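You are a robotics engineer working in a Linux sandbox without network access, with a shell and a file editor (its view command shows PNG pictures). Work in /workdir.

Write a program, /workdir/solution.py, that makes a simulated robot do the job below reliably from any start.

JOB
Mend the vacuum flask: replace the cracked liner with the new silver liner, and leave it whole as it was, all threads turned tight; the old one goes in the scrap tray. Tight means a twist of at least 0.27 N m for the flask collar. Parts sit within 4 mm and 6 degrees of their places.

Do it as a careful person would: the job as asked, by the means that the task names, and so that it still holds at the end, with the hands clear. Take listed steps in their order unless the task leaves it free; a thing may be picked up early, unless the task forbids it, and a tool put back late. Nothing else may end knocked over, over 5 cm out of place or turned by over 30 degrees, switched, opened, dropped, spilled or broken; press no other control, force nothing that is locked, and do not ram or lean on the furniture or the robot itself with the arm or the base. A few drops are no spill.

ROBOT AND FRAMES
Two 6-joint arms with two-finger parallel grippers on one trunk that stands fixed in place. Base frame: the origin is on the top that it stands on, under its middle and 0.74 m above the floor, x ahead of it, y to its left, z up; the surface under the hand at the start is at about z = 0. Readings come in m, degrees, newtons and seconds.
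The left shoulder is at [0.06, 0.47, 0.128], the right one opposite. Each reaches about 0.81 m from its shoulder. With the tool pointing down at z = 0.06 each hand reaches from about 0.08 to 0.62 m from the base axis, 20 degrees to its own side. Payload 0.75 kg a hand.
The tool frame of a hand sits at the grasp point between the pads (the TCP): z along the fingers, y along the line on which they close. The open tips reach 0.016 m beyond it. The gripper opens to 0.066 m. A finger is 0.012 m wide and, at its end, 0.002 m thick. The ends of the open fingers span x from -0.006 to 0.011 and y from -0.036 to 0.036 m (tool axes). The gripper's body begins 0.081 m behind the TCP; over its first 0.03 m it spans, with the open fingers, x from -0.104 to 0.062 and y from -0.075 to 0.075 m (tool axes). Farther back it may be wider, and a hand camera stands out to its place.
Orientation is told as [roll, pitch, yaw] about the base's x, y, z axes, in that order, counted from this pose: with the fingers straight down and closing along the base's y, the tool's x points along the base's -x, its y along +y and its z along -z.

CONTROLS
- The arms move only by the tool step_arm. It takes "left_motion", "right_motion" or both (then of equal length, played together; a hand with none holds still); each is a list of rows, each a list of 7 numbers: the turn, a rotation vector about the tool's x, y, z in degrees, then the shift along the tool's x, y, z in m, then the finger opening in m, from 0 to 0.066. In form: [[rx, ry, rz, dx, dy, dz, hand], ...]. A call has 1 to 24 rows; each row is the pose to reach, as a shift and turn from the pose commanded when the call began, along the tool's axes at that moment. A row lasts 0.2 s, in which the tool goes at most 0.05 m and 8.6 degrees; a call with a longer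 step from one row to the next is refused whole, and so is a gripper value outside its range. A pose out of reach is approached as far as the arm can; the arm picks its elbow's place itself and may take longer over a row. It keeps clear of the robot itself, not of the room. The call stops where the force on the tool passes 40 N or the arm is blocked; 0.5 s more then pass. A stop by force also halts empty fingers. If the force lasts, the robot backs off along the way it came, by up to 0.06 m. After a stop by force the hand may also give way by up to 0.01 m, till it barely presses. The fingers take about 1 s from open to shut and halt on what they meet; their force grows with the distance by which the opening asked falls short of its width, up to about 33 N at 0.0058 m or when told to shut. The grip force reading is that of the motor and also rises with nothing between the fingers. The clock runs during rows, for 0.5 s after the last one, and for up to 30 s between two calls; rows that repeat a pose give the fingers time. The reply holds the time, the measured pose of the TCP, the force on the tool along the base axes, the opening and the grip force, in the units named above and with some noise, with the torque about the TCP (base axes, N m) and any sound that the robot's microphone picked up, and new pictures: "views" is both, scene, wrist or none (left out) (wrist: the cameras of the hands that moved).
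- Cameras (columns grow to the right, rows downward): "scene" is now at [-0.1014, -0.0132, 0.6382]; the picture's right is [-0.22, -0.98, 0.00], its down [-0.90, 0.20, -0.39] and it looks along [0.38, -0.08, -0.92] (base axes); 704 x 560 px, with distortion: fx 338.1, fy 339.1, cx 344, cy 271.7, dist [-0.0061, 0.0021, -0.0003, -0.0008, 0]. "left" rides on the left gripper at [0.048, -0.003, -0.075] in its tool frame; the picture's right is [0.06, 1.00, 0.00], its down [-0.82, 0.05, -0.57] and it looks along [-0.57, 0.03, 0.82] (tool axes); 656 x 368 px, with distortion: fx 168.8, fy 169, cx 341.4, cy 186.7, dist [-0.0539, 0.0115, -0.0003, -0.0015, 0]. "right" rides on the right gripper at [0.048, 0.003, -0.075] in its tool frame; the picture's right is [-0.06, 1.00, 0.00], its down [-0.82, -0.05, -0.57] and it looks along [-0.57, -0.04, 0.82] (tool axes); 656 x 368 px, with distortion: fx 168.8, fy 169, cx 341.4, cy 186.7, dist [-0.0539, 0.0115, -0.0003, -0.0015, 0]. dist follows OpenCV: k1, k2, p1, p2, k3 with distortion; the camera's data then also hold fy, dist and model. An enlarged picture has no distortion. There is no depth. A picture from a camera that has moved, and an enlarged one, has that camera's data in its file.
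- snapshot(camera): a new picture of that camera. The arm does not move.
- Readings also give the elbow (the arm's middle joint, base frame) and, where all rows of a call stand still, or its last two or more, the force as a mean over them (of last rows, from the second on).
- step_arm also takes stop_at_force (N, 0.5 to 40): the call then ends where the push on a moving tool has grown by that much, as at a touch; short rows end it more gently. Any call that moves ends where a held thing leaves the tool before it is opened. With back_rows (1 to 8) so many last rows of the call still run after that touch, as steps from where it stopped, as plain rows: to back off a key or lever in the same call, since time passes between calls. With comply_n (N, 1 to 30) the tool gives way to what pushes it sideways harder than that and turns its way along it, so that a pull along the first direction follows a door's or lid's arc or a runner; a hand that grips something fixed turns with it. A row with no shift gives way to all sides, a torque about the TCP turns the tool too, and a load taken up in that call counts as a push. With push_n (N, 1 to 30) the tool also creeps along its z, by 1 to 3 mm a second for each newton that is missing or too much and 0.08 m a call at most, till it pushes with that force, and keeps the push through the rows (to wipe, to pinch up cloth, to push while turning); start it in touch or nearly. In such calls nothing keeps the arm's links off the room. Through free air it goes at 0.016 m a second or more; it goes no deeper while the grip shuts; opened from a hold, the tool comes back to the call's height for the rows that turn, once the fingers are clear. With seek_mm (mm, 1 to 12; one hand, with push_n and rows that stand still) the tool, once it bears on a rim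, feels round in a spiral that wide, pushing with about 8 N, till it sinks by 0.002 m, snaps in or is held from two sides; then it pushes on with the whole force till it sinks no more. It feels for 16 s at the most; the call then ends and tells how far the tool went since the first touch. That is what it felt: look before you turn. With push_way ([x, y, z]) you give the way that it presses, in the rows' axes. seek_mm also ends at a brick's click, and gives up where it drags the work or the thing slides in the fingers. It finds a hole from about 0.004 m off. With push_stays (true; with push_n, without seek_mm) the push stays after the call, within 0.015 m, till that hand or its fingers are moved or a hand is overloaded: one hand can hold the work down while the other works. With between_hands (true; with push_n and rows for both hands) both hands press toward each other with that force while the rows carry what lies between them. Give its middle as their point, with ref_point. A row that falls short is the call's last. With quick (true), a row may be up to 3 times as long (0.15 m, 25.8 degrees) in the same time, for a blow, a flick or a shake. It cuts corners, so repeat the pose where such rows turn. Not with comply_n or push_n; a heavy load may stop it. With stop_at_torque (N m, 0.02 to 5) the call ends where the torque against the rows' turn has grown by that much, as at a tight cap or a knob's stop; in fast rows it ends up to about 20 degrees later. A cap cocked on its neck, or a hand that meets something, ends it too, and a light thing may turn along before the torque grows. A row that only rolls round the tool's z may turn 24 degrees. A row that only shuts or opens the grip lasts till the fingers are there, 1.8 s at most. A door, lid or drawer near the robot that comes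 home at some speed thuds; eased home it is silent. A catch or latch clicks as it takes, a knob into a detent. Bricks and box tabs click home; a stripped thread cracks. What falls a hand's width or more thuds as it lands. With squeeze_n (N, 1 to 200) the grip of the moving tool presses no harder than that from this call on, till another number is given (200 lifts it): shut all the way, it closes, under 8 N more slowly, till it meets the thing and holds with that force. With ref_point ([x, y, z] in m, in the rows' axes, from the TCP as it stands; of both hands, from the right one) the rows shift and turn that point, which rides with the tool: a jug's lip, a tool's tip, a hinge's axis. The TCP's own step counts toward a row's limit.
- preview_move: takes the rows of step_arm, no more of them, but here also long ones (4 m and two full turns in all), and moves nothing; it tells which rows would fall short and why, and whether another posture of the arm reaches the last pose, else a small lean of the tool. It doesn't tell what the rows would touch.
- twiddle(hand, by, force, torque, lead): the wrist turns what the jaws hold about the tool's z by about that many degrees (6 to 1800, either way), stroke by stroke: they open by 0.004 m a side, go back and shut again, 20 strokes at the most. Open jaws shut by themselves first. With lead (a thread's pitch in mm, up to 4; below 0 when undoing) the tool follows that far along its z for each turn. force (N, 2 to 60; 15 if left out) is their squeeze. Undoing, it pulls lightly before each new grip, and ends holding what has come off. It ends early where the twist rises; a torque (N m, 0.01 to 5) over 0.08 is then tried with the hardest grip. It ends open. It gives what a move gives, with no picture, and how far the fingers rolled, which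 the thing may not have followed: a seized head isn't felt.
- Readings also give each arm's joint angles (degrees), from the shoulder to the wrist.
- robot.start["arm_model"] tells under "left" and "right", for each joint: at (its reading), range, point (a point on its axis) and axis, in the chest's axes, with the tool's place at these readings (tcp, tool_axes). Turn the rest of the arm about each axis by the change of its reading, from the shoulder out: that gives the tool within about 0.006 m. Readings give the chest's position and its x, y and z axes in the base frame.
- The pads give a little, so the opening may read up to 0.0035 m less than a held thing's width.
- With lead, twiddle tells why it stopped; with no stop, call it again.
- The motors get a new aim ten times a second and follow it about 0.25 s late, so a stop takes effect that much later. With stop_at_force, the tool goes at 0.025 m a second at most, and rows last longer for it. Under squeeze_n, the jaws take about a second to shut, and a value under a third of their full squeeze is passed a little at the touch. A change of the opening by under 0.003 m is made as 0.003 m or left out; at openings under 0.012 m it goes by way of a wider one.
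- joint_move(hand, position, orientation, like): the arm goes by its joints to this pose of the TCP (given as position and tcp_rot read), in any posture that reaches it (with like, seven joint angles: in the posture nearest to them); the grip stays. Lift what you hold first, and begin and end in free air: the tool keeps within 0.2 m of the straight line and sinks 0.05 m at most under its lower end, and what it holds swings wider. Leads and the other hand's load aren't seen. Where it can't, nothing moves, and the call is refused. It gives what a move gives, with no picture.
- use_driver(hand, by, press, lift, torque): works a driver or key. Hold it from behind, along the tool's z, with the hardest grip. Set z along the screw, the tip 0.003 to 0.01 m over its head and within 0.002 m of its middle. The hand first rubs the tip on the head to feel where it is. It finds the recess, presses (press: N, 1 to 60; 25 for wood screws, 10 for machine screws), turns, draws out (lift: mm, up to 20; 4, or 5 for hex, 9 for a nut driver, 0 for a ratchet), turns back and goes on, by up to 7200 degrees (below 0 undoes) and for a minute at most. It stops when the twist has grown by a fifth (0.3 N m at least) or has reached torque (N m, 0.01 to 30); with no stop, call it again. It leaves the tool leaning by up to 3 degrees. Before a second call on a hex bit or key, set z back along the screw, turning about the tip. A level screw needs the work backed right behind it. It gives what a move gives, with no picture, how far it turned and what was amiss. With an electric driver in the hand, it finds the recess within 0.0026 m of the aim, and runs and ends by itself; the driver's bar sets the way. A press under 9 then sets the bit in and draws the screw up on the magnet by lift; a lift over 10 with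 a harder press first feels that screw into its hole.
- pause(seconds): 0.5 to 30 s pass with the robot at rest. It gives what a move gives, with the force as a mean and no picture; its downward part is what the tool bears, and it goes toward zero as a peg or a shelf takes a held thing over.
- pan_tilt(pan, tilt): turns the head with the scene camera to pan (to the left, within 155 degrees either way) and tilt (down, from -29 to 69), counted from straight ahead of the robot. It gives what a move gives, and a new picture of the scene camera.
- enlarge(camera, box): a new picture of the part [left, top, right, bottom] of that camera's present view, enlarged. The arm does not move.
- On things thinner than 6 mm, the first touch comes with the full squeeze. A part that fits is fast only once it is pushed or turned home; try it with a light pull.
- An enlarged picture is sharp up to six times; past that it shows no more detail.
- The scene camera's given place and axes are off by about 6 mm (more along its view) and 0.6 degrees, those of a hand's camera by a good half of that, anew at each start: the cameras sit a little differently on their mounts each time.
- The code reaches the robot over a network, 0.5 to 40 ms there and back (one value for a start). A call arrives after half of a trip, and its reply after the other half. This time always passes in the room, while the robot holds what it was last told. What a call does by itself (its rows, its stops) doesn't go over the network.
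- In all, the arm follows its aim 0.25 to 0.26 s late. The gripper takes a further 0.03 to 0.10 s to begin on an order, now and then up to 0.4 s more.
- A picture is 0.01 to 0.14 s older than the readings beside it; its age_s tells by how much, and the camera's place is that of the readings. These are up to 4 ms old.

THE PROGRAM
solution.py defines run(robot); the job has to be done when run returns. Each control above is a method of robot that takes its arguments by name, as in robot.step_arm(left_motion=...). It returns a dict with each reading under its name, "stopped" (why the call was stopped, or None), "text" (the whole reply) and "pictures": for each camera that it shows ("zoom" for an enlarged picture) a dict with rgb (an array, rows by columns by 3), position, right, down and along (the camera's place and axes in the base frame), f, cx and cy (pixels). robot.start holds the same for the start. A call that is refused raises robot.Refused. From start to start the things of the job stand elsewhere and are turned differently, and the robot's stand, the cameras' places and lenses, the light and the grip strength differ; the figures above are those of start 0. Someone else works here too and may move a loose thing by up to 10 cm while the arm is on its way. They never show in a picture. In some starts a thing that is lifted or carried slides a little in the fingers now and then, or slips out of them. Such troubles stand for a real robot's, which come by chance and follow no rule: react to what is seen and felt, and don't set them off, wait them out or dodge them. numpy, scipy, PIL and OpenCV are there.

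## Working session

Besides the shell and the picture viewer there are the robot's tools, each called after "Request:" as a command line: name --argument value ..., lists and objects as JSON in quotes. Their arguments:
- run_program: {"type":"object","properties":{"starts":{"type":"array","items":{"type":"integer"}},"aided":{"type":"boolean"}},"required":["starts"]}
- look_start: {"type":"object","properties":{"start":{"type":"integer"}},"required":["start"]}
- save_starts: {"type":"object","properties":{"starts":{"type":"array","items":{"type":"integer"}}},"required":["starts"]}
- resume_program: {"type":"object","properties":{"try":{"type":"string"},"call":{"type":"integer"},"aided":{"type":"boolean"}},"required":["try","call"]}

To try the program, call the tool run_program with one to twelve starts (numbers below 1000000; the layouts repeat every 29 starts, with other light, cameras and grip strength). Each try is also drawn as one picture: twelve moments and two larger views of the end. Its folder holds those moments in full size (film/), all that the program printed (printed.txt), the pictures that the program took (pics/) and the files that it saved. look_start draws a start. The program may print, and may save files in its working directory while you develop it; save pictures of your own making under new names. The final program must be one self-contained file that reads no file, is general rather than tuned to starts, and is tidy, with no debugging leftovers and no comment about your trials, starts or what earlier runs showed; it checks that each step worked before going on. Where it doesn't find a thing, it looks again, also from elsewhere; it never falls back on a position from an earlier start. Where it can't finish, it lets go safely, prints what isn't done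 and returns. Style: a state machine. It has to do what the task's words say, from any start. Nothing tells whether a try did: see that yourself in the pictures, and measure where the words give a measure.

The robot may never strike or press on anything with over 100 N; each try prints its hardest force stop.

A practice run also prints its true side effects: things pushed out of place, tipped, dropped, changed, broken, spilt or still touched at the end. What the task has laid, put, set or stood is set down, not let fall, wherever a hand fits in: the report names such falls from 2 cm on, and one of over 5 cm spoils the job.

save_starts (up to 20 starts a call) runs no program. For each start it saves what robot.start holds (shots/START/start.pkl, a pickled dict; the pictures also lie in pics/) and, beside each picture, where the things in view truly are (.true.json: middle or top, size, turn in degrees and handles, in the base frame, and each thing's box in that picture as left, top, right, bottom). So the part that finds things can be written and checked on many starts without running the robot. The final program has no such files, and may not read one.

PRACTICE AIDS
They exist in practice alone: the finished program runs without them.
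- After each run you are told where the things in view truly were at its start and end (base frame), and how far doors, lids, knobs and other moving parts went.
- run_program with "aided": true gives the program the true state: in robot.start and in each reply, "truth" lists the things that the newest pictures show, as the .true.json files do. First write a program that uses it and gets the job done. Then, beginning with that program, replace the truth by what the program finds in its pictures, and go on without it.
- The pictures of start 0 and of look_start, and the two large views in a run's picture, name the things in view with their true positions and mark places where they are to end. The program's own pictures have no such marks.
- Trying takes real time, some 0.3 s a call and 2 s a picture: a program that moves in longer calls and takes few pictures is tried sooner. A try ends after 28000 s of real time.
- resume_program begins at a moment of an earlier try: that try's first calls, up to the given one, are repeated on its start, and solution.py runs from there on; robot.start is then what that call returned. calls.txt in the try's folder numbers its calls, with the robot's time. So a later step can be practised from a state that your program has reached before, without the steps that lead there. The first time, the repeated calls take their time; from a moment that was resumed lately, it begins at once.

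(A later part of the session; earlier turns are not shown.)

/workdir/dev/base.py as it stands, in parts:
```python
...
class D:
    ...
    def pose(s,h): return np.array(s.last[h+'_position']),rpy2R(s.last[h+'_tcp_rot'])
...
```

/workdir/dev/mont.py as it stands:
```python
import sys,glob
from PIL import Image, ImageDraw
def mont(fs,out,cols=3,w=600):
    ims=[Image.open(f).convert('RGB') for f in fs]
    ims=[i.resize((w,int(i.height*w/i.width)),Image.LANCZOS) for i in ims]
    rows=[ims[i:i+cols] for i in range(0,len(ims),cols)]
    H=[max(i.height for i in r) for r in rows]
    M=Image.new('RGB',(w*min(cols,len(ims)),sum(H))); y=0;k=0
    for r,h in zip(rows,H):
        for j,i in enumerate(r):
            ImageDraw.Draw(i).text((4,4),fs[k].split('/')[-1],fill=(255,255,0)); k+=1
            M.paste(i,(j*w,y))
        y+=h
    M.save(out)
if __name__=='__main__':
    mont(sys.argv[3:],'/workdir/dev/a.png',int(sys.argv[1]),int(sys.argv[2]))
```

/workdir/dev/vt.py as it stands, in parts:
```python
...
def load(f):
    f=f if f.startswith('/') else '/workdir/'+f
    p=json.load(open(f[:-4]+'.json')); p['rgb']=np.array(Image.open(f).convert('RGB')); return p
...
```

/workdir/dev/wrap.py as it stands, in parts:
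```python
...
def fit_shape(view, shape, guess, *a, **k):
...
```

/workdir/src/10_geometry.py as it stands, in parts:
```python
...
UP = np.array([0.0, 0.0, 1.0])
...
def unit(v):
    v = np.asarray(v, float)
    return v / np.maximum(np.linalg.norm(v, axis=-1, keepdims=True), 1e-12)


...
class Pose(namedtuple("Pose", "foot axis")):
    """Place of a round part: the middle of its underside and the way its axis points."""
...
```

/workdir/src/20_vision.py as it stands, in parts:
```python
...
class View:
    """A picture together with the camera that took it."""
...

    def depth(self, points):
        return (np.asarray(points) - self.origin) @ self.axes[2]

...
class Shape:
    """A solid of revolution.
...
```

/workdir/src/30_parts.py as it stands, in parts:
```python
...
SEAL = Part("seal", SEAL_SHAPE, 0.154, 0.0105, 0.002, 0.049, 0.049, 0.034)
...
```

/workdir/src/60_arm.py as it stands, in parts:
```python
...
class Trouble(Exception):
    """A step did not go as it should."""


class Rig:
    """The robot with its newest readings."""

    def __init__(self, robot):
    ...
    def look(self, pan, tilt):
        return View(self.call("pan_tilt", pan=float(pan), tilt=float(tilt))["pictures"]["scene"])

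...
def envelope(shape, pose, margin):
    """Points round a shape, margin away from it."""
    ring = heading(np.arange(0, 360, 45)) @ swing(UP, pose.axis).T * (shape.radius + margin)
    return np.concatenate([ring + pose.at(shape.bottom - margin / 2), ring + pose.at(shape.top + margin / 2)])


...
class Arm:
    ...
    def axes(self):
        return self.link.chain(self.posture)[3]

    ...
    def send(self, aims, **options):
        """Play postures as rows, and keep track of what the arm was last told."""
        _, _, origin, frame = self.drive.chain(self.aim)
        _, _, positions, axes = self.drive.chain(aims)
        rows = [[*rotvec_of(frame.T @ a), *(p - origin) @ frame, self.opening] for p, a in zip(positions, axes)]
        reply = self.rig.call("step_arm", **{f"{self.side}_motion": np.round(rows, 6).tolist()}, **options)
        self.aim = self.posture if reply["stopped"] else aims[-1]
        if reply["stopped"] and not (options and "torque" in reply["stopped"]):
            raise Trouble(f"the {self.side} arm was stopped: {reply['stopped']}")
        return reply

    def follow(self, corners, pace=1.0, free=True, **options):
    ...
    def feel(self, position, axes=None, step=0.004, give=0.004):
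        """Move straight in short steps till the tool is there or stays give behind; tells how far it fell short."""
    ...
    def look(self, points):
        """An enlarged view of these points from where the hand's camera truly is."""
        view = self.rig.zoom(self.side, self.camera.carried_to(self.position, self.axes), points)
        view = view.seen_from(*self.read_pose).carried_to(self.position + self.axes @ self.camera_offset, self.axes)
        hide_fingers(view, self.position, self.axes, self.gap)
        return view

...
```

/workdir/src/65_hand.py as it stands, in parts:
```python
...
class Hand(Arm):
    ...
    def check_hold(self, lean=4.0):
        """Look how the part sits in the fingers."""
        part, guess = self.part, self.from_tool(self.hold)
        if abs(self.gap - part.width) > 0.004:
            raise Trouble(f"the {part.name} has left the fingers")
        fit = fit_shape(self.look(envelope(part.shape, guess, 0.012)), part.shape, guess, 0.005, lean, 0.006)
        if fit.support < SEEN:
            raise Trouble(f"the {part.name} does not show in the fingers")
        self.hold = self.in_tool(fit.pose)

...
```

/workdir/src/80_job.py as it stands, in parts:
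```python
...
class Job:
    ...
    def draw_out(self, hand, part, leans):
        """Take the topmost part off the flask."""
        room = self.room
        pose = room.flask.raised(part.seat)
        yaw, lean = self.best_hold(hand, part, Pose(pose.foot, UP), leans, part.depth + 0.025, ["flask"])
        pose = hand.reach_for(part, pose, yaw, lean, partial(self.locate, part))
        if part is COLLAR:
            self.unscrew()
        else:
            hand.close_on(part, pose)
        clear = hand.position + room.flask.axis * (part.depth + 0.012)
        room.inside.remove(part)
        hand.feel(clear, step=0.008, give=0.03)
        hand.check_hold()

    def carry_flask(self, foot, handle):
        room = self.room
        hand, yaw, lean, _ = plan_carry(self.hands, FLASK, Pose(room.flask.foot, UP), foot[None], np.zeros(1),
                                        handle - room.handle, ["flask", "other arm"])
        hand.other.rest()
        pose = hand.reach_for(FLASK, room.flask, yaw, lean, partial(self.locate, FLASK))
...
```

```bash
cd /workdir && cat src/50_survey.py src/70_plan.py; cat dev/wrap.py dev/build.sh dev/lg.sh
```

```text
# --------------------------------------------------------------------------------------
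# Finding things in the scene camera's picture
# --------------------------------------------------------------------------------------

BENCH_CHROMA = np.array([-0.19, -0.19])


def rectangle(size, spacing):
    """Points along the sides of a level rectangle, with their outward ways."""
    points, outward = [], []
    for k, way in enumerate(heading(a) for a in (0, 90, 180, 270)):
        depth, length = size[k % 2], size[1 - k % 2]
        for along in np.linspace(-0.42, 0.42, max(int(length / spacing), 3)) * length:
            points.append(way * depth / 2 + np.cross(UP, way) * along)
            outward.append(way)
    return np.array(points), np.array(outward)


def placed(points, places):
    """Points of a thing's own frame at each of the places (x, y, yaw)."""
    return points @ about(2, places[:, 2]).transpose(0, 2, 1) + (places * [1, 1, 0])[:, None]


def solid_corners(solid):
    ring = np.array([heading(a) for a in range(0, 360, 30)]) * solid.radius
    return (lattice(*[(-1, 1)] * 3)[:, None] * solid.half + ring).reshape(-1, 3) @ solid.axes.T + solid.middle


class Survey:
    """Reads one picture of the scene camera; the robot's own body and arms are left out of it."""

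    def __init__(self, view, arms):
        self.view = view
        view.hide(solid_corners(MAST))
        for arm in arms:
            centres, radii = arm.link.balls(arm.posture, arm.gap, arm.load)
            for centre, radius in zip(centres[0], radii):
                if view.depth(centre) > 0.1 and centre[2] > 0.2:
                    view.hide(centre + unit(lattice(*[(-1, -0.4, 0.4, 1)] * 3)) * (radius + 0.012))
        self.tints = chroma(view.blurred(1.0))
        near = view.project(lattice(np.linspace(0.0, 0.26, 20), np.linspace(-0.36, 0.36, 50), [0.0]))
        tints = sample(self.tints, near[view.shows(near)])
        tints = tints[np.linalg.norm(tints - BENCH_CHROMA, axis=-1) < 0.17]
        self.bench_tint = np.median(tints, 0) if len(tints) else BENCH_CHROMA
        view.cast = self.bench_tint - BENCH_CHROMA
        self.bench = self.tinted((0, 0), 0.075)

    def tinted(self, offset, width):
        """How near each pixel's tint is to the bench's plus an offset."""
        return np.exp(-(np.linalg.norm(self.tints - self.bench_tint - offset, axis=-1) / width) ** 4).astype(np.float32)

    def contrast(self, image, inner, outer):
        """For each row of point pairs, how much stronger an image is at the inner than at the outer points."""
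        inner, outer = self.view.project(inner), self.view.project(outer)
        seen = self.view.shows(inner) & self.view.shows(outer)
        return np.sum((sample(image, inner) - sample(image, outer)) * seen, -1) / (0.5 * seen.sum(-1) + 0.5 * seen.shape[-1])

    def find_bench(self):
        points, outward = rectangle(BENCH_SIZE, 0.02)
        green = self.tinted((0, 0), 0.13)

        def score(places, level):
            gap = max(0.016 / 2 ** level, 0.005)
            inner, outer = (self.view.project(placed(points + outward * gap * s, places)) for s in (-1, 1))
            step = np.log(self.view.sample(inner) + 10) - np.log(self.view.sample(outer) + 10)
            change = np.maximum(step.mean(-1), 3 * step.std(-1))
            return np.mean(sample(green, inner) * np.minimum(change / 0.2, 1) * self.view.shows(inner) * self.view.shows(outer), -1)

        place, quality = climb(score, np.zeros(3), [0.02, 0.02, 3], (16, 8, 3), 4)
        return Patch(at_height(place, 0), place[2]) if quality > 0.2 else None

    def find_walls(self, bench):
        """A wall stands along each side of the bench beyond which the wall's paint shows."""
        paint = (self.tints[..., 0] < self.bench_tint[0] + 0.03).astype(np.float32)
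        points, outward = rectangle(BENCH_SIZE + 0.12, 0.02)
        walls = []
        for side in range(4):
            way = heading(bench.yaw + 90 * side)
            row = points[outward @ heading(90 * side) > 0.5] @ turn(UP * bench.yaw).T + bench.middle
            pixels = self.view.project(row)
            seen = self.view.shows(pixels) & (sample(self.view.blurred(1.0), pixels).min(-1) < 120)
            foot = bench.middle + way * (BENCH_SIZE[side % 2] / 2 + 0.02)
            beyond_robot = np.dot(foot, way) > 0.25 and np.max(np.array([SHOULDER, SHOULDER * [1, -1, 1]]) @ way) < foot @ way
            if beyond_robot and (seen.sum() < 4 or sample(paint, pixels[seen]).mean() > 0.6):
                walls.append(Solid.box(foot + way * 0.5 - UP, bench.yaw + 90 * side, 1.0, 4.0, 3.0))
        return walls

    def on_bench(self, room, name, score, steps, turns, floor):
        """The place on the bench with the best score, if that passes floor."""
        def kept_on(places, level):
            spots = places * [1, 1, 0]
            return score(places, level) * (room.from_bench_edge(spots) > 0) * (room.distance(spots + UP * 0.01, [name]) > 0.03)

        reach = np.abs(turn(UP * room.bench.yaw)[:2, :2]) @ BENCH_SIZE / 2
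        place, quality = climb(kept_on, room.bench.middle * [1, 1, 0], steps, (*(reach / steps[:2]).astype(int), turns), 5)
        return Patch(at_height(place, 0), place[2]) if quality > floor else None

    def find_leaflet(self, room):
        """The leaflet, by the middle of its lower edge."""
        paper = self.tinted((0.2, 0.12), 0.16) * (self.view.blurred(1.0).mean(-1) > 70)
        paper = cv2.morphologyEx(paper.astype(np.float32), cv2.MORPH_CLOSE, np.ones((9, 9), np.uint8))
        rise = np.array([0, LEAFLET_SLANT, LEAFLET_HEIGHT])
        points, outward = (p @ np.array([[1, 0, 0], unit(rise), [0, 0, 0]]) for p in rectangle((LEAFLET_WIDTH, norm(rise)), 0.035))

        def score(places, level):
            gap = max(0.03 / 2 ** level, 0.006)
            return self.contrast(paper, *(placed(points + rise / 2 + outward * gap * s, places) for s in (-1, 1)))

        return self.on_bench(room, "leaflet", score, np.array([0.03, 0.03, 12]), 15, 0.35)

    def find_tray(self, room):
        grey = self.tinted((0.17, 0.21), 0.14)
        points, outward = rectangle(TRAY_SIZE, 0.022)

        def score(places, level):
            gap = max(0.018 / 2 ** level, 0.007)
            rim, ways = placed(points, places), placed(outward, places * [0, 0, 1])
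            rim[..., 2] = TRAY_RIM * (np.sum((self.view.origin - rim) * ways, -1) < 0)
            return self.contrast(grey, rim - ways * gap, rim + ways * gap)

        return self.on_bench(room, "tray", score, np.array([0.015, 0.015, 10]), 9, 0.35)

    def find_holder(self, room):
        brown = self.tinted((0.42, -0.15), 0.2)
        ring = np.array([heading(a) for a in range(0, 360, 20)])

        def score(places, level):
            return self.contrast(brown, placed(ring * 0.032 + UP * 0.025, places), placed(ring * 0.085, places))

        return self.on_bench(room, "holder", score, np.array([0.012, 0.012, 0]), 0, 0.5)

    def scan(self, room, shape, attitudes, without, count=5):
        """The likeliest poses, best first, of a round thing resting on the bench in one of these attitudes."""
        tile, step, blur = (0.1, 0.004, 1.6) if len(attitudes) < 3 else (0.1, 0.007, 2.4)
        shifts = lattice(*[np.arange(-tile / 2, tile / 2, step)] * 2, [0.0])
        tiles = lattice(*[np.arange(-0.65, 0.7, tile)] * 2, [0.0]) + room.bench.middle
        found = []
        for middle in tiles[room.from_bench_edge(tiles) > -tile / 2]:
            free = shifts[(room.from_bench_edge(middle + shifts) > 0)
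                          & (room.distance(middle + shifts + UP * 0.02, without) > 0.5 * shape.radius)]
            for attitude in attitudes if len(free) else ():
                line = outline_in(self.view, shape, Pose(middle + attitude.foot, attitude.axis), spacing=shape.radius / 5,
                                  whole=True)
                points = line.points + free[:, None]
                core = self.view.project(middle + free[:, None] + attitude.at(np.linspace(0.2, 1, 6)[:, None] * shape.top))
                scores = (agreement(self.view, line, self.view.project(points), blur)
                          * np.minimum(1.3 - sample(self.bench, core).mean(-1), 1))
                found.append((scores.max(), Pose(middle + free[np.argmax(scores)] + attitude.foot, attitude.axis)))
        poses = []
        for score, pose in sorted(found, key=lambda entry: -entry[0]):
            if score > 0.1 and len(poses) < count and all(
                    norm(pose.at(shape.top / 2) - other.at(shape.top / 2)) > 0.04 or pose.axis @ other.axis < 0.5
                    for other in poses):
                poses.append(pose)
        return poses

    def is_bare(self, spots, radius):
        """Whether bare bench shows all round each of these spots."""
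        disc = lattice(*[np.linspace(-radius, radius, 9)] * 2, [0.0])
        pixels = self.view.project(spots[:, None] + disc[np.linalg.norm(disc, axis=1) <= radius * 1.01])
        return np.mean((sample(self.tinted((0, 0), 0.12), pixels) > 0.3) & self.view.shows(pixels), -1) > 0.93


STANDING = [Pose(np.zeros(3), UP)]


def upside_down(shape):
    return [Pose(UP * shape.top, -UP)]


def lying(shape):
    return [Pose(UP * shape.radius - heading(a) * shape.top / 2, heading(a)) for a in range(0, 360, 15)]


def find_handle(view, pose, blockers):
    """The bearing at which the flask's handle shows best as a pale ridge, and how clearly it does."""
    bearings = np.arange(0, 360, 1.0)
    bar = np.array([(0.052, 0.111), (0.062, 0.111), (0.072, 0.109), (0.081, 0.101), (0.084, 0.09), (0.084, 0.075),
                    (0.084, 0.06), (0.081, 0.045), (0.07, 0.036), (0.058, 0.035)])
    points = heading(bearings)[:, None] * bar[:, :1] + pose.at(bar[:, 1:])
    aside = unit(np.cross(np.gradient(points, axis=1), view.origin - points)) * HANDLE_RADIUS
    blur = max(0.0012 * view.f[0] / view.depth(pose.at(0.08)), 0.7)
    left, *inner, right = (view.sample(view.project(points + aside * s), blur) for s in (-1.7, -0.5, 0.5, 1.7))
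    ridge = np.log((np.minimum(*inner).min(-1) + 10) / (np.maximum(left.min(-1), right.min(-1)) + 10))
    seen = view.shows(view.project(points))
    for shape, place in blockers:
        frame = swing(UP, place.axis)
        seen &= ~shape.hides((points.reshape(-1, 3) - place.foot) @ frame, (view.origin - place.foot) @ frame).reshape(seen.shape)
    scores = np.mean(np.clip(ridge / 0.3, -0.2, 1) * view.likeness(sum(inner) / 2, "cream") * seen, -1)
    scores = ndimage.gaussian_filter1d(scores, 1.5, mode="wrap")
    return float(bearings[np.argmax(scores)]), float(scores.max())


# --------------------------------------------------------------------------------------
# Laying out the work
# --------------------------------------------------------------------------------------

# Where the flask stands while it is worked on, the bearing of its handle there, and how far from the
# middle of the tray, along its length, the cracked liner is to stand.
Station = namedtuple("Station", "foot handle scrap")
HANDLE_LEANS = np.array([50.0, 60.0, 70.0])


def bench_spots(room, radius, without):
    """Spots on the bench that have room for a thing of this radius, and how tight each is."""
    spots = lattice(*[np.arange(-0.66, 0.67, 0.02)] * 2, [0.0])
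    spots = spots[room.from_bench_edge(spots) > radius + 0.025]
    gaps = room.distance(spots + UP * 0.015, without) - radius
    return spots[gaps > 0.015], tightness(gaps[gaps > 0.015] - 0.015)


def scrap_spot(room, offset):
    return Pose(room.tray.middle + heading(room.tray.yaw) * offset + UP * TRAY_FLOOR, UP)


def in_the_way(spots, flask, foot, handle):
    """How much things at these spots hinder the flask on its way to foot, and the arm that holds it there."""
    lane = np.concatenate([np.linspace(flask, foot, 8), np.linspace(foot, foot + heading(handle) * 0.35, 12)])
    return np.minimum(tightness(np.linalg.norm(spots[..., None, :2] - lane[:, :2], axis=-1).min(-1) - 0.115), 4)


def handle_costs(hand, feet, handles, without):
    """For each of the leans, how hard it is to take the handle of a flask that stands like this."""
    positions, axes = hand_on_handle(feet[..., None, :], handles[..., None], HANDLE_LEANS)
    return hand.strain(hand.postures_for(positions, axes, [-0.06 * axes[..., 2]]), without)


def plan_station(room, worker, steadier):
    """The station at which both arms work most freely."""
    without = ["flask", "other arm", NEW_LINER]
    feet, costs = bench_spots(room, 0.05, without)
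    postures = worker.postures_for(feet + UP * 0.175, tool_axes(bearing(feet - worker.link.shoulder)), [UP * 0.16])
    rolled = np.repeat(postures[:, :1], 5, 1)
    rolled[..., 5] = [-144, -72, 0, 72, 144]
    costs += worker.strain(np.concatenate([postures, rolled], 1), without) + np.linalg.norm(feet - room.flask.foot, axis=1)
    costs += np.where(np.linalg.norm(feet - steadier.link.shoulder, axis=1) < 0.68, 0, np.inf)
    feet, costs = feet[np.argsort(costs)[:80]], np.sort(costs)[:80]
    toward = bearing(steadier.link.shoulder - feet)
    costs += steadier.grasp_costs(OLD_LINER, Pose(feet[:, None, None] + UP * OLD_LINER.seat, UP),
                                  toward[:, None, None] + [165, 180, 195], LEANS[:5], OLD_LINER.depth + 0.025,
                                  without).min((1, 2))
    handles = toward[:, None] + np.arange(-40, 41, 10)
    liner = room.loose[NEW_LINER].foot
    costs = costs[:, None] + [[0.2 * min(in_the_way(liner, room.flask.foot, foot, handle), 1) for handle in row]
                              for foot, row in zip(feet, handles)]
    plans = []
    for offset in (-0.05, 0.05):
        scrap = Solid.post(scrap_spot(room, offset), OLD_LINER.shape.radius + 0.01, OLD_LINER.shape.top)
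        room.planned = [scrap]
        total = costs + handle_costs(steadier, feet[:, None], handles, without).min(-1)
        total += 2 * tightness(scrap.distance(feet + UP * 0.1) - 0.09)[:, None]
        plans.append((total.min(), Station(feet[least(total)[0]], handles[least(total)], offset)))
    room.planned = []
    cost, station = min(plans, key=lambda plan: plan[0])
    if not np.isfinite(cost):
        raise Trouble("there is no place where both arms can work on the flask")
    return station


def plan_carry(hands, part, pose, spots, unfit, turn, without):
    """The easiest hand, yaw, lean and spot for moving a part; a turn of None leaves its heading free."""
    yaws, plans = bearing(pose.axis) + YAWS, []
    for hand in hands:
        taking = hand.grasp_costs(part, pose, yaws, LEANS, 0.04, without)
        setting = hand.grasp_costs(part, Pose(spots[:, None, None], UP), YAWS[::2] if turn is None else yaws + turn,
                                   LEANS, 0.04, without)
        total = taking + (setting.min(-1, keepdims=True) if turn is None else setting) + unfit[:, None, None]
        spot, lean, yaw = least(total)
        plans.append((total.min(), hand, yaws[yaw], LEANS[lean, 0], spots[spot]))
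    cost, *plan = min(plans, key=lambda entry: entry[0])
    if not np.isfinite(cost):
        raise Trouble(f"neither arm can move the {part.name}")
    return plan


def plan_views(hand, flask, count):
    """Tool poses, as unlike as can be, from which the hand's camera shows the flask."""
    yaws, leans = lattice(YAWS, [0.0, 20.0, 40.0, 60.0]).T
    axes = tool_axes(yaws, leans)
    positions = flask.foot + UP * (FLASK.shape.top - leans[:, None] / 1000) - axes[..., 2] * 0.09
    postures = hand.postures_for(positions, axes, [])
    costs = hand.strain(postures)
    if not np.isfinite(costs.min()):
        raise Trouble(f"the {hand.side} arm cannot get a view of the flask")
    wrists = np.nan_to_num(postures[:, 0, 3:]) * [1, 2, 0.6]
    chosen = [np.argmin(costs + leans / 100 + np.linalg.norm(wrists - wrists.mean(0), axis=1) / 500)]
    while len(chosen) < count:
        apart = np.linalg.norm(wrists[:, None] - wrists[chosen], axis=-1).min(1)
        chosen.append(np.argmin(3 * costs - np.minimum(apart, 90) / 100 + 0.001 * np.linalg.norm(wrists - wrists[chosen[-1]], axis=1)))
    return list(zip(positions[chosen], axes[chosen]))


# ======================= development wrapper (never in the final file) =======================
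import pickle, time, traceback
np.set_printoptions(precision=1, suppress=True, linewidth=200)
_LOG = open("log.txt", "w")
_S = {"n": 0, "pic": 0, "t": 0.0, "truth": None, "reply": None}
def log(*a):
    print(f"[{_S['n']} t={_S['t']:.0f}]", *a, file=_LOG, flush=True)
def mm(v): return np.array(v) * 1000
_call = Rig.call
def _logged(self, control, **k):
    try:
        r = _call(self, control, **k)
    except Trouble as e:
        log("REFUSED", control, e); raise
    _S["n"] += 1; _S["t"] = r.get("time_s", _S["t"]); _S["reply"] = r
    if r.get("truth"): _S["truth"] = r["truth"]
    h = k.get("hand") or next((s for s in ("left", "right") if s + "_motion" in k), None)
    if h:
        rows = k.get(h + "_motion") or [[0] * 7]
        extra = " | ".join(x for x in r["text"].split("\n") if not x.startswith(("left_", "right_", "chest", "head", "time_s")) and "joints allow" not in x)
        log(f"  {h[0].upper()} {len(rows)}r p={mm(r[h+'_position'])} q={np.delete(r[h+'_joint angles'],2)} F={r[h+'_ft_force']} Mz={r[h+'_moment'][2]} gap={r[h+'_finger_gap']*1000:.1f}/{r[h+'_gripper_force']:.0f}",
            {a: b for a, b in k.items() if not a.endswith("_motion")} or "", r["stopped"] or "", extra[:160])
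    return r
Rig.call = _logged
_fit = fit_shape
def fit_shape(view, shape, guess, *a, **k):
    f = _fit(view, shape, guess, *a, **k)
    _S["pic"] += 1
    hgt = shape.top
    log(f"  fit#{_S['pic']} {'+'.join(str(c) for c, _ in shape.pieces)} top={mm(f.pose.at(hgt))} d={mm(f.pose.at(hgt)-guess.at(hgt))} ax={np.degrees(f.pose.axis[:2])} sup={f.support:.2f} sc={f.score:.2f}")
    im = np.clip(view.rgb * 1.3, 0, 255).astype(np.uint8)
    line = outline_in(view, shape, f.pose, k.get("blockers", ()))
    for p in line.pixels: cv2.circle(im, tuple(np.round(p * 16).astype(int)), 14, (0, 255, 255), -1, cv2.LINE_AA, 4)
    cv2.putText(im, f"#{_S['pic']} {f.support:.2f}", (5, 25), 0, 0.8, (255, 255, 0), 2)
    cv2.imwrite(f"fit{_S['pic']:03d}.jpg", im[..., ::-1])
    state = {a: b for a, b in view.__dict__.items() if a not in ("_made", "rgb", "hidden")}
    state["jpg"] = cv2.imencode(".jpg", view.rgb.astype(np.uint8), [cv2.IMWRITE_JPEG_QUALITY, 97])[1]
    state["mask"] = cv2.imencode(".png", view.hidden.astype(np.uint8))[1]
    pickle.dump(dict(view=state, pieces=shape.pieces, guess=tuple(guess), a=a, k={x: y for x, y in k.items() if x != "blockers"},
                     blockers=[(s.pieces, tuple(p)) for s, p in k.get("blockers", ())], fit=(tuple(f.pose), f.support)), open(f"fit{_S['pic']:03d}.pkl", "wb"))
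    return f
_STEPS = []
def _state(name):
    f = getattr(Job, name)
    def g(self, *a):
        log(f"== {name.upper()} inside={[p.name for p in self.room.inside]}" + (f" station={mm(self.station.foot)} {self.station.handle:.0f}" if self.station and name == "bring_flask" else ""))
        if name != "next_step":
            try: pickle.dump(_snapshot(self), open(f"job{_S['n']:04d}.pkl", "wb"))
            except Exception as e: log("nosnap", e)
        try:
            return f(self, *a)
        except Trouble as e:
            log("!! TROUBLE", e); raise
    setattr(Job, name, g)
def _snapshot(job):
    return None
for _n in State:
    if _n is not State.DONE: _state(_n.name.lower())
def _note(cls, name, fmt):
    f = getattr(cls, name)
    def g(self, *a, **k):
        r = f(self, *a, **k)
        log(f" > {name}", fmt(self, a, r)); return r
    setattr(cls, name, g)
_note(Arm, "calibrate", lambda s, a, r: f"{r:.2f} {s.link.offsets}")
_note(Arm, "feel", lambda s, a, r: f"short {r*1000:.1f} off {mm(s.position - a[0])}")
_note(Hand, "check_hold", lambda s, a, r: f"{s.part.name} touch@{mm(s.hold.at(s.part.touch))} tilt {np.degrees(s.hold.axis[:2])}")
_note(Hand, "put", lambda s, a, r: f"short {r*1000:.1f} target {mm(a[0].foot)}")
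_note(Job, "grip_collar", lambda s, a, r: f"height {r*1000:.1f}")
_fh = find_handle
def find_handle(*a):
    r = _fh(*a); log("  handle %.0f q=%.2f" % r); return r
_run = run
def run(robot):
    t0 = time.process_time()
    try: _run(robot)
    except Exception: log(traceback.format_exc()); print("EXC", traceback.format_exc()[-300:])
    log("cpu", round(time.process_time() - t0))
#!/bin/bash
# build.sh final | build.sh dev [extra files...]
cd /workdir
if [ "$1" = final ]; then cat src/*.py > solution.py; else shift; cat src/*.py dev/wrap.py "$@" > solution.py; fi
python3 -m py_compile solution.py && (python3 -m pyflakes solution.py 2>/dev/null | head -20); wc -l solution.py
#!/bin/bash
# lg.sh RUN [from to] : condensed log; with a range, every line of those calls
f=/workdir/runs/$1/log.txt
if [ -z "$2" ]; then grep -v -E '^\[[0-9]+ t=[0-9]+\]   [LR] [0-9]+r' $f | sed -E 's/ t=[0-9]+\]/]/; s/cream\+red/cas/; s/ +/ /g; s/\[ /[/g' | cut -c1-150
else awk -v a=$2 -v b=$3 '{n=substr($1,2)+0} n>=a&&n<=b' $f | sed -E 's/cream\+red/cas/; s/ +/ /g; s/\[ /[/g' | cut -c1-${4:-170}; fi
```

```bash
cd /workdir && dev/lg.sh 034_start9 190 205 330
```

```text
[190 t=342] R 4r p=[417.5 -358. 92.6] q=[17.2 8.6 105.7 0.3 66.5 -140.5] F=[0.3, 0.1, -4.2] Mz=0.05 gap=65.8/0 
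[190 t=342] > feel short 0.5 off [-0.6 0.1 -0.5]
[190 t=342] == TAKE_OFF inside=['cracked liner', 'seal']
[191 t=347] R 19r p=[157.2 -123.8 211.4] q=[74.2 0.7 92.4 0.3 87.8 -138.3] F=[1.1, -0.2, 3.7] Mz=-0.02 gap=65.8/0 
[192 t=347] fit#32 cas top=[166.5 -125.5 134.1] d=[5.2 -5. 0. ] ax=[0.2 0.1] sup=0.74 sc=0.63
[193 t=347] fit#33 tarnish+orange top=[166.5 -125.3 187.4] d=[-0.2 0.2 0.3] ax=[1.3 0.6] sup=0.61 sc=0.67
[194 t=350] R 4r p=[162.6 -128.2 187.7] q=[73.1 0.7 96.9 0.3 83.5 -139.3] F=[0.4, 2.0, 3.3] Mz=-0.04 gap=65.8/0 
[195 t=350] fit#34 tarnish+orange top=[166.6 -125.1 187.5] d=[-0.1 0.3 0.4] ax=[1.3 0.2] sup=0.65 sc=0.67
[196 t=352] R 4r p=[163.6 -128. 189.1] q=[72.9 0.9 96.4 0.4 83.9 -139.4] F=[-0.8, -2.0, -0.5] Mz=0.01 gap=65.8/0 
[197 t=353] R 4r p=[162.7 -127.6 189. ] q=[73.1 0.9 96.4 0.4 83.9 -139.4] F=[2.5, 5.4, -0.6] Mz=-0.01 gap=65.8/0 
[198 t=354] R 4r p=[162.1 -127.3 185.4] q=[73.1 0.6 97.5 0.5 82.5 -139.5] F=[1.8, 9.1, 2.6] Mz=0.0 gap=65.8/0 
[199 t=356] R 5r p=[162.5 -127.8 177.7] q=[73.1 1. 98.5 0.3 81.5 -139.4] F=[0.1, 1.5, 2.9] Mz=-0.01 gap=65.8/0 
[200 t=357] R 4r p=[163.2 -128.1 173.1] q=[73. 1.1 99.3 0.3 80.5 -139.5] F=[-0.5, 0.7, 3.5] Mz=0.01 gap=65.8/0 
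[200 t=357] > feel short 1.4 off [0.5 -0.6 1.4]
[201 t=359] R 1r p=[163.7 -127.4 172.7] q=[72.9 1.1 99.4 0.3 80.2 -139.5] F=[0.3, -0.8, 3.1] Mz=-0.05 gap=51.0/10 
[202 t=361] R 6r p=[164.3 -127.7 180.7] q=[73. 0.7 98.3 0.2 81.5 -139.5] F=[0.6, 0.3, -4.8] Mz=0.02 gap=51.0/10 
[203 t=362] R 4r p=[164. -127.8 187.2] q=[73. 0.7 97.1 0.2 83. -139.5] F=[-0.1, -0.2, -4.4] Mz=0.04 gap=51.0/10 
[204 t=364] R 4r p=[163.4 -128.2 195.9] q=[73. 0.2 95.9 0.3 84.4 -139.5] F=[-0.4, 1.9, -4.5] Mz=-0.01 gap=51.0/10 
[205 t=365] R 4r p=[163.3 -127.7 202.5] q=[73. 0.3 94.5 0.4 85.9 -139.5] F=[-1.0, -3.7, -2.4] Mz=0.01 gap=48.8/2 stopped in row 4 (right hand): the held thing left the tool; the commanded pose is now the measured one stopped in row 4 (right hand): the held thing left the tool; the commanded pose is now the measured one
[205 t=365] !! TROUBLE the right arm was stopped: stopped in row 4 (right hand): the held thing left the tool; the commanded pose is now the measured one
[205 t=365] == RECOVER inside=['cracked liner']
[205 t=365] == GIVE_UP inside=['cracked liner']
[205 t=365] cpu 41
```

```bash
cd /workdir && python3 - <<'E'
import re
p='src/60_arm.py'; s=open(p).read()
s=s.replace('''    """A step did not go as it should."""
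''','''    """A step did not go as it should."""


class GripEased(Trouble):
    """The robot tells that a held thing has left the fingers."""
''')
s=s.replace('''        if reply["stopped"] and not (options and "torque" in reply["stopped"]):
            raise Trouble(f"the {self.side} arm was stopped: {reply['stopped']}")
''','''        if reply["stopped"] and not (options and "torque" in reply["stopped"]):
            kind = GripEased if "left the tool" in reply["stopped"] else Trouble
            raise kind(f"the {self.side} arm was {reply['stopped']}")
''')
open(p,'w').write(s)
p='src/80_job.py'; s=open(p).read()
s=s.replace('''        hand.feel(clear, step=0.008, give=0.03)
        hand.check_hold()
''','''        try:
            hand.feel(clear, step=0.008, give=0.03)
        except GripEased:
            # The soft seal gives way in the fingers as it comes off the neck, which feels like losing it.
            hand.check_hold()
            hand.feel(clear, step=0.008, give=0.03)
        hand.check_hold()
''')
open(p,'w').write(s)
E
dev/build.sh dev
```

```text
2033 solution.py
```

Request:
run_program --starts '[9]' --aided true

```text
start 9: the program ran to its end; ended at 366 s after 207 calls; force stops 0; side effects: vf seal is still touched; vf case is still touched; picture: runs/035_start9/film.png
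truly, at the start (base frame, m): flask casing middle [0.196, -0.123, 0.068], turned -92.0 degrees; new silver liner middle [0.027, -0.218, 0.088], turned 73.0 degrees; flask collar middle [0.197, -0.098, 0.157], turned -92.0 degrees; flask cup middle [0.197, -0.098, 0.194], turned -92.0 degrees; scrap top [0.033, 0.193, 0.004], turned -92.0 degrees; liner holder middle [0.152, -0.3, 0.02], turned -90.0 degrees; leaflet middle [0.402, -0.03, 0.133], turned -79.0 degrees
truly, at the end (base frame, m): flask casing middle [0.176, -0.102, 0.068], turned 65.0 degrees; new silver liner middle [0.027, -0.218, 0.088], turned 73.0 degrees; rubber seal middle [0.166, -0.125, 0.189], turned 65.0 degrees; cork middle [0.298, -0.379, 0.018], turned 30.0 degrees; flask collar middle [0.4, -0.339, 0.034], turned -166.0 degrees; flask cup middle [0.297, -0.279, 0.024], turned 45.0 degrees; cracked liner middle [0.165, -0.125, 0.1], turned 65.0 degrees; scrap top [0.033, 0.193, 0.004], turned -92.0 degrees; leaflet middle [0.402, -0.03, 0.133], turned -79.0 degrees; liner holder middle [0.152, -0.3, 0.02], turned -90.0 degrees; scrap tray middle [0.033, 0.193, 0.02], turned -92.0 degrees
Could not take the topmost part off: the seal does not show in the fingers.
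Not done.
```

```bash
cd /workdir && dev/lg.sh 035_start9 198 210 200; ls runs/035_start9 | tail -30
```

```text
[198 t=355] R 4r p=[163.5 -128.9 189. ] q=[72.9 0.3 97.1 0.3 83.2 -124.5] F=[2.4, 6.9, 1.1] Mz=0.0 gap=65.8/0 
[199 t=356] R 5r p=[162.9 -129. 183. ] q=[73. 0.7 97.9 0.4 82.4 -124.7] F=[0.6, 0.9, 3.4] Mz=0.01 gap=65.8/0 
[200 t=358] R 4r p=[163.9 -128.7 178.1] q=[72.8 0.7 98.8 0.4 81.1 -124.5] F=[-0.2, 1.0, 2.7] Mz=0.03 gap=65.8/0 
[201 t=359] R 4r p=[163. -128.6 171.1] q=[73. 0.8 100. 0.4 79.8 -124.2] F=[0.8, 1.1, 3.0] Mz=0.06 gap=65.8/0 
[201 t=359] > feel short -0.4 off [0.1 0.4 -0.4]
[202 t=360] R 1r p=[162.9 -128.7 170.2] q=[73. 1. 100. 0.4 79.8 -124.2] F=[0.1, -2.8, 0.3] Mz=0.01 gap=50.5/6 
[203 t=361] R 5r p=[162.5 -128.4 176.7] q=[73.1 0.9 98.8 0.4 81.3 -124.2] F=[0.2, 0.4, -4.8] Mz=0.01 gap=50.5/6 
[204 t=363] R 4r p=[163.2 -128.9 185.2] q=[72.9 0.6 97.5 0.4 82.8 -124.2] F=[-0.6, 0.4, -4.7] Mz=0.0 gap=50.5/6 
[205 t=364] R 4r p=[163.2 -129.4 192.2] q=[72.9 0.4 96.4 0.4 84.2 -124.2] F=[-0.3, 0.9, -4.3] Mz=-0.02 gap=50.5/6 
[206 t=366] R 4r p=[163.4 -128.9 200.2] q=[73. 0.4 94.9 0.3 85.7 -124.2] F=[-0.3, -1.0, 0.5] Mz=0.01 gap=48.8/1 stopped in row 4 (right hand): the held thing left the tool; the commanded pose is now t
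[207 t=366] fit#35 orange top=[165.6 -127.5 190.4] d=[-1.5 -0.5 -4.9] ax=[1.2 -0.2] sup=0.48 sc=0.61
[207 t=366] !! TROUBLE the seal does not show in the fingers
[207 t=366] == RECOVER inside=['cracked liner']
[207 t=366] == GIVE_UP inside=['cracked liner']
[207 t=366] cpu 40
fit028.jpg
fit028.pkl
fit029.jpg
fit029.pkl
fit030.jpg
fit030.pkl
fit031.jpg
fit031.pkl
fit032.jpg
fit032.pkl
fit033.jpg
fit033.pkl
fit034.jpg
fit034.pkl
fit035.jpg
fit035.pkl
job0002.pkl
job0007.pkl
job0017.pkl
job0028.pkl
job0054.pkl
job0063.pkl
job0097.pkl
job0130.pkl
job0192.pkl
job0207.pkl
log.txt
pics
printed.txt
solution.py
```

```bash
cd /workdir && python3 dev/mont.py 2 700 runs/035_start9/fit034.jpg runs/035_start9/fit035.jpg; ls runs/035_start9/pics | tail -4; cat runs/035_start9/calls.txt | tail -5 | cut -c1-200
```

```text
233_zoom.json
233_zoom.png
244_zoom.json
244_zoom.png
203 361.4 s step_arm
204 362.8 s step_arm
205 364.1 s step_arm
206 365.9 s step_arm
207 366.0 s enlarge
```

View /workdir/dev/a.png

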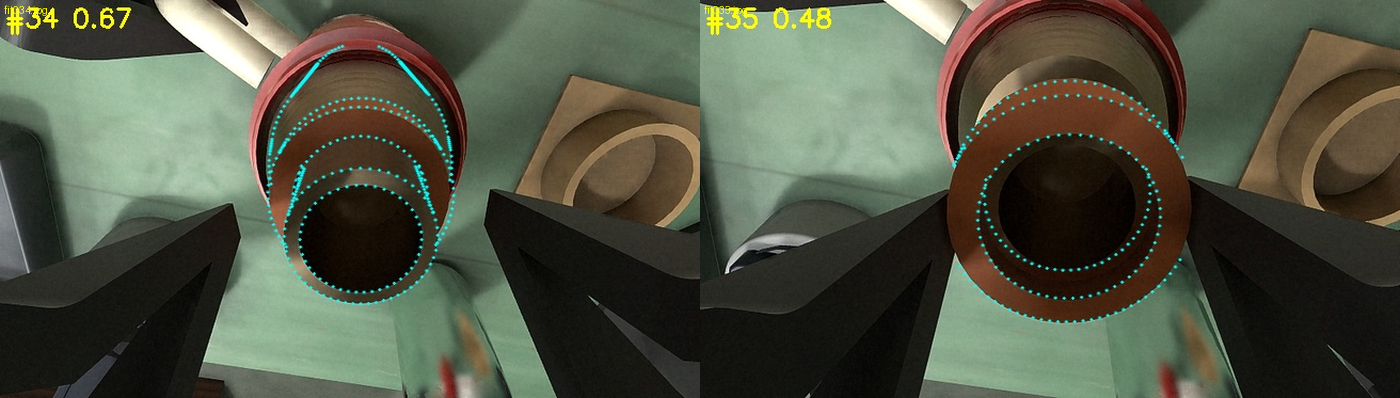

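```bash
cd /workdir && cat dev/vt.py; cat > dev/t10.py <<'E'
exec(open('/workdir/dev/vt.py').read())
import pickle
def loadfit(path):
    d=pickle.load(open(path,'rb'))
    v=View.__new__(View); st=dict(d['view'])
    rgb=cv2.imdecode(st.pop('jpg'),1).astype(np.float32); hid=cv2.imdecode(st.pop('mask'),0).astype(np.float32)
    v.__dict__.update(st); v.rgb=rgb; v.hidden=hid; v._made={}
    return v,Shape(*d['pieces']),Pose(*d['guess']),d['a'],dict(d['k'],blockers=[(Shape(*s),Pose(*p)) for s,p in d['blockers']])
if __name__=='__main__':
    v,shape,guess,a,k=loadfit('runs/035_start9/fit035.pkl')
    y=unit(v.axes[0]*[1,1,0]); x=np.cross(y,UP)
    for sy in (1,.97,.95,.93):
        for sx in (1,1.02,1.04):
            S=np.eye(3)+(1/sy-1)*np.outer(y,y)+(1/sx-1)*np.outer(x,x)
            w=copy(v); w.origin=guess.foot+S@(v.origin-guess.foot); w.axes=v.axes@np.linalg.inv(S)
            f=fit_shape(w,shape,guess,*a,**k)
            print(sy,sx,np.round((f.pose.foot-guess.foot)*1000,1),np.round(np.degrees(f.pose.axis[:2]),1),round(f.support,2),round(f.score,2))
E
python3 dev/t10.py
```

```text
import glob,json,pickle,sys,time
exec(''.join(open(f).read() for f in sorted(glob.glob('/workdir/src/*.py'))))
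from PIL import Image
np.set_printoptions(precision=1,suppress=True,linewidth=170)
def load(f):
    f=f if f.startswith('/') else '/workdir/'+f
    p=json.load(open(f[:-4]+'.json')); p['rgb']=np.array(Image.open(f).convert('RGB')); return p
def draw(view,items,sc=2,gain=1.0):
    im=np.clip(cv2.resize(view.rgb,None,fx=sc,fy=sc,interpolation=cv2.INTER_CUBIC)*gain,0,255).astype(np.uint8)
    for k,(shape,pose) in enumerate(items):
        l=outline_in(view,shape,pose,[x for j,x in enumerate(items) if j!=k])
        for p,w in zip(l.pixels,l.weights): cv2.circle(im,tuple(np.round(((p+0.5)*sc-0.5)*16).astype(int)),16,(0,255,255) if w>0.5 else (255,255,0),-1,cv2.LINE_AA,4)
    return im
def sheet(ims,cols,out='/workdir/dev/a.png',w=None):
    if w: ims=[cv2.resize(i,(w,int(i.shape[0]*w/i.shape[1])),interpolation=cv2.INTER_AREA) for i in ims]
    W=max(i.shape[1] for i in ims); rows=[ims[i:i+cols] for i in range(0,len(ims),cols)]; H=[max(i.shape[0] for i in r) for r in rows]
    M=np.zeros((sum(H),W*min(cols,len(ims)),3),np.uint8); y=0
    for r,h in zip(rows,H):
        for j,i in enumerate(r): M[y:y+i.shape[0],j*W:j*W+i.shape[1]]=i
        y+=h
    Image.fromarray(M).save(out)
def fs(f): return f"foot {f.pose.foot*1000} ax {np.degrees(f.pose.axis[:2])} sup {f.support:.2f} score {f.score:.2f}"
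def rpy(r): return Rotation.from_euler('xyz',r,degrees=True).as_matrix()@FINGERS_DOWN
1 1 [-1.8 -0.4 -4.9] [ 1.2 -0. ] 0.5 0.61
1 1.02 [-2.2 -0.5 -5.7] [ 0.6 -0.3] 0.63 0.68
1 1.04 [-2.5 -0.6 -6.6] [ 0.  -0.2] 0.73 0.7
0.97 1 [-1.1 -0.2 -3.7] [ 0.4 -0.2] 0.76 0.72
0.97 1.02 [-1.6 -0.3 -4.6] [-0.  -0.1] 0.76 0.72
0.97 1.04 [-2.  -0.4 -5.5] [-0.8  0.1] 0.67 0.69
0.95 1 [-0.7 -0.1 -3. ] [ 0.  -0.1] 0.77 0.74
0.95 1.02 [-1.1 -0.2 -3.8] [-0.7  0. ] 0.64 0.7
0.95 1.04 [-0.8 -0.2 -3.7] [-2.5 -0.3] 0.54 0.62
0.93 1 [-0.2  0.1 -2.1] [-0.8  0.1] 0.62 0.69
0.93 1.02 [ 0.5  0.1 -1.4] [-3.1 -0.4] 0.63 0.62
0.93 1.04 [ 0.7  0.2 -1.3] [-4.7 -0.8] 0.62 0.55
```

```bash
cd /workdir && python3 - <<'E'
p='src/20_vision.py'; s=open(p).read()
s=s.replace('''    def depth(self, points):
''','''    def stretched(self, middle, way, factor):
        """The same picture, of a space that is stretched along one way: a squashed ring is round in it."""
        view, stretch = copy(self), np.eye(3) + (factor - 1) * np.outer(way, way)
        view.origin, view.axes = middle + stretch @ (self.origin - middle), self.axes @ np.linalg.inv(stretch)
        return view

    def depth(self, points):
''')
open(p,'w').write(s)
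p='src/65_hand.py'; s=open(p).read()
s=s.replace('''        fit = fit_shape(self.look(envelope(part.shape, guess, 0.012)), part.shape, guess, 0.005, lean, 0.006)
''','''        view = self.look(envelope(part.shape, guess, 0.012))
        if part is SEAL:
            view = view.stretched(self.position, self.axes[:, 1], 2 * part.shape.radius / (self.gap + 0.001))
        fit = fit_shape(view, part.shape, guess, 0.005, lean, 0.006)
''')
open(p,'w').write(s)
E
dev/build.sh dev
```

```text
2042 solution.py
```

Request:
run_program --starts '[9,4]' --aided true

```text
start 9: the program ran to its end; ended at 620 s after 376 calls; force stops 0; side effects: vf seal is still touched; vf case is still touched; picture: runs/036_start9/film.png
truly, at the start (base frame, m): flask casing middle [0.196, -0.123, 0.068], turned -92.0 degrees; new silver liner middle [0.027, -0.218, 0.088], turned 73.0 degrees; flask collar middle [0.197, -0.098, 0.157], turned -92.0 degrees; flask cup middle [0.197, -0.098, 0.194], turned -92.0 degrees; scrap top [0.033, 0.193, 0.004], turned -92.0 degrees; liner holder middle [0.152, -0.3, 0.02], turned -90.0 degrees; leaflet middle [0.402, -0.03, 0.133], turned -79.0 degrees
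truly, at the end (base frame, m): flask casing middle [0.173, -0.102, 0.068], turned 62.0 degrees; new silver liner middle [0.162, -0.123, 0.1], turned 45.0 degrees; rubber seal middle [0.301, -0.479, 0.02], turned -16.0 degrees; cork middle [0.299, -0.379, 0.018], turned 31.0 degrees; flask collar middle [0.4, -0.339, 0.034], turned -165.0 degrees; flask cup middle [0.298, -0.278, 0.024], turned 46.0 degrees; cracked liner middle [0.035, 0.231, 0.092], turned 61.0 degrees; scrap top [0.033, 0.193, 0.004], turned -92.0 degrees; leaflet middle [0.402, -0.03, 0.133], turned -79.0 degrees; liner holder middle [0.152, -0.3, 0.02], turned -90.0 degrees; scrap tray middle [0.033, 0.193, 0.02], turned -92.0 degrees
Could not put the next part in: the right arm was stopped in row 6 (right hand): the held thing left the tool; the commanded pose is now the measured one.
Not done.

start 4: the program ran to its end; ended at 383 s after 219 calls; force stops 0; side effects: vf case is still touched; picture: runs/036_start4/film.png
truly, at the start (base frame, m): flask casing middle [0.229, -0.088, 0.068], turned -58.0 degrees; new silver liner middle [0.328, -0.229, 0.088], turned -3.0 degrees; flask collar middle [0.215, -0.067, 0.157], turned -58.0 degrees; flask cup middle [0.215, -0.067, 0.194], turned -58.0 degrees; scrap top [0.187, 0.226, 0.004], turned -58.0 degrees; scrap tray middle [0.187, 0.226, 0.02], turned -58.0 degrees; leaflet middle [0.498, -0.021, 0.133], turned -85.0 degrees; liner holder middle [0.202, -0.3, 0.02], turned -90.0 degrees
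truly, at the end (base frame, m): flask casing middle [0.18, -0.125, 0.068], turned 66.0 degrees; new silver liner middle [0.328, -0.229, 0.088], turned -3.0 degrees; rubber seal middle [0.17, -0.149, 0.184], turned 67.0 degrees; cork middle [0.317, -0.385, 0.018], turned 0.0 degrees; flask collar middle [0.439, -0.366, 0.034], turned -134.0 degrees; flask cup middle [0.021, -0.2, 0.024], turned 75.0 degrees; cracked liner middle [0.171, -0.149, 0.1], turned 68.0 degrees; scrap top [0.187, 0.226, 0.004], turned -58.0 degrees; liner holder middle [0.202, -0.3, 0.02], turned -90.0 degrees; leaflet middle [0.498, -0.021, 0.133], turned -85.0 degrees; scrap tray middle [0.187, 0.226, 0.02], turned -58.0 degrees
Could not take the topmost part off: the seal does not show in the fingers.
Not done.
```

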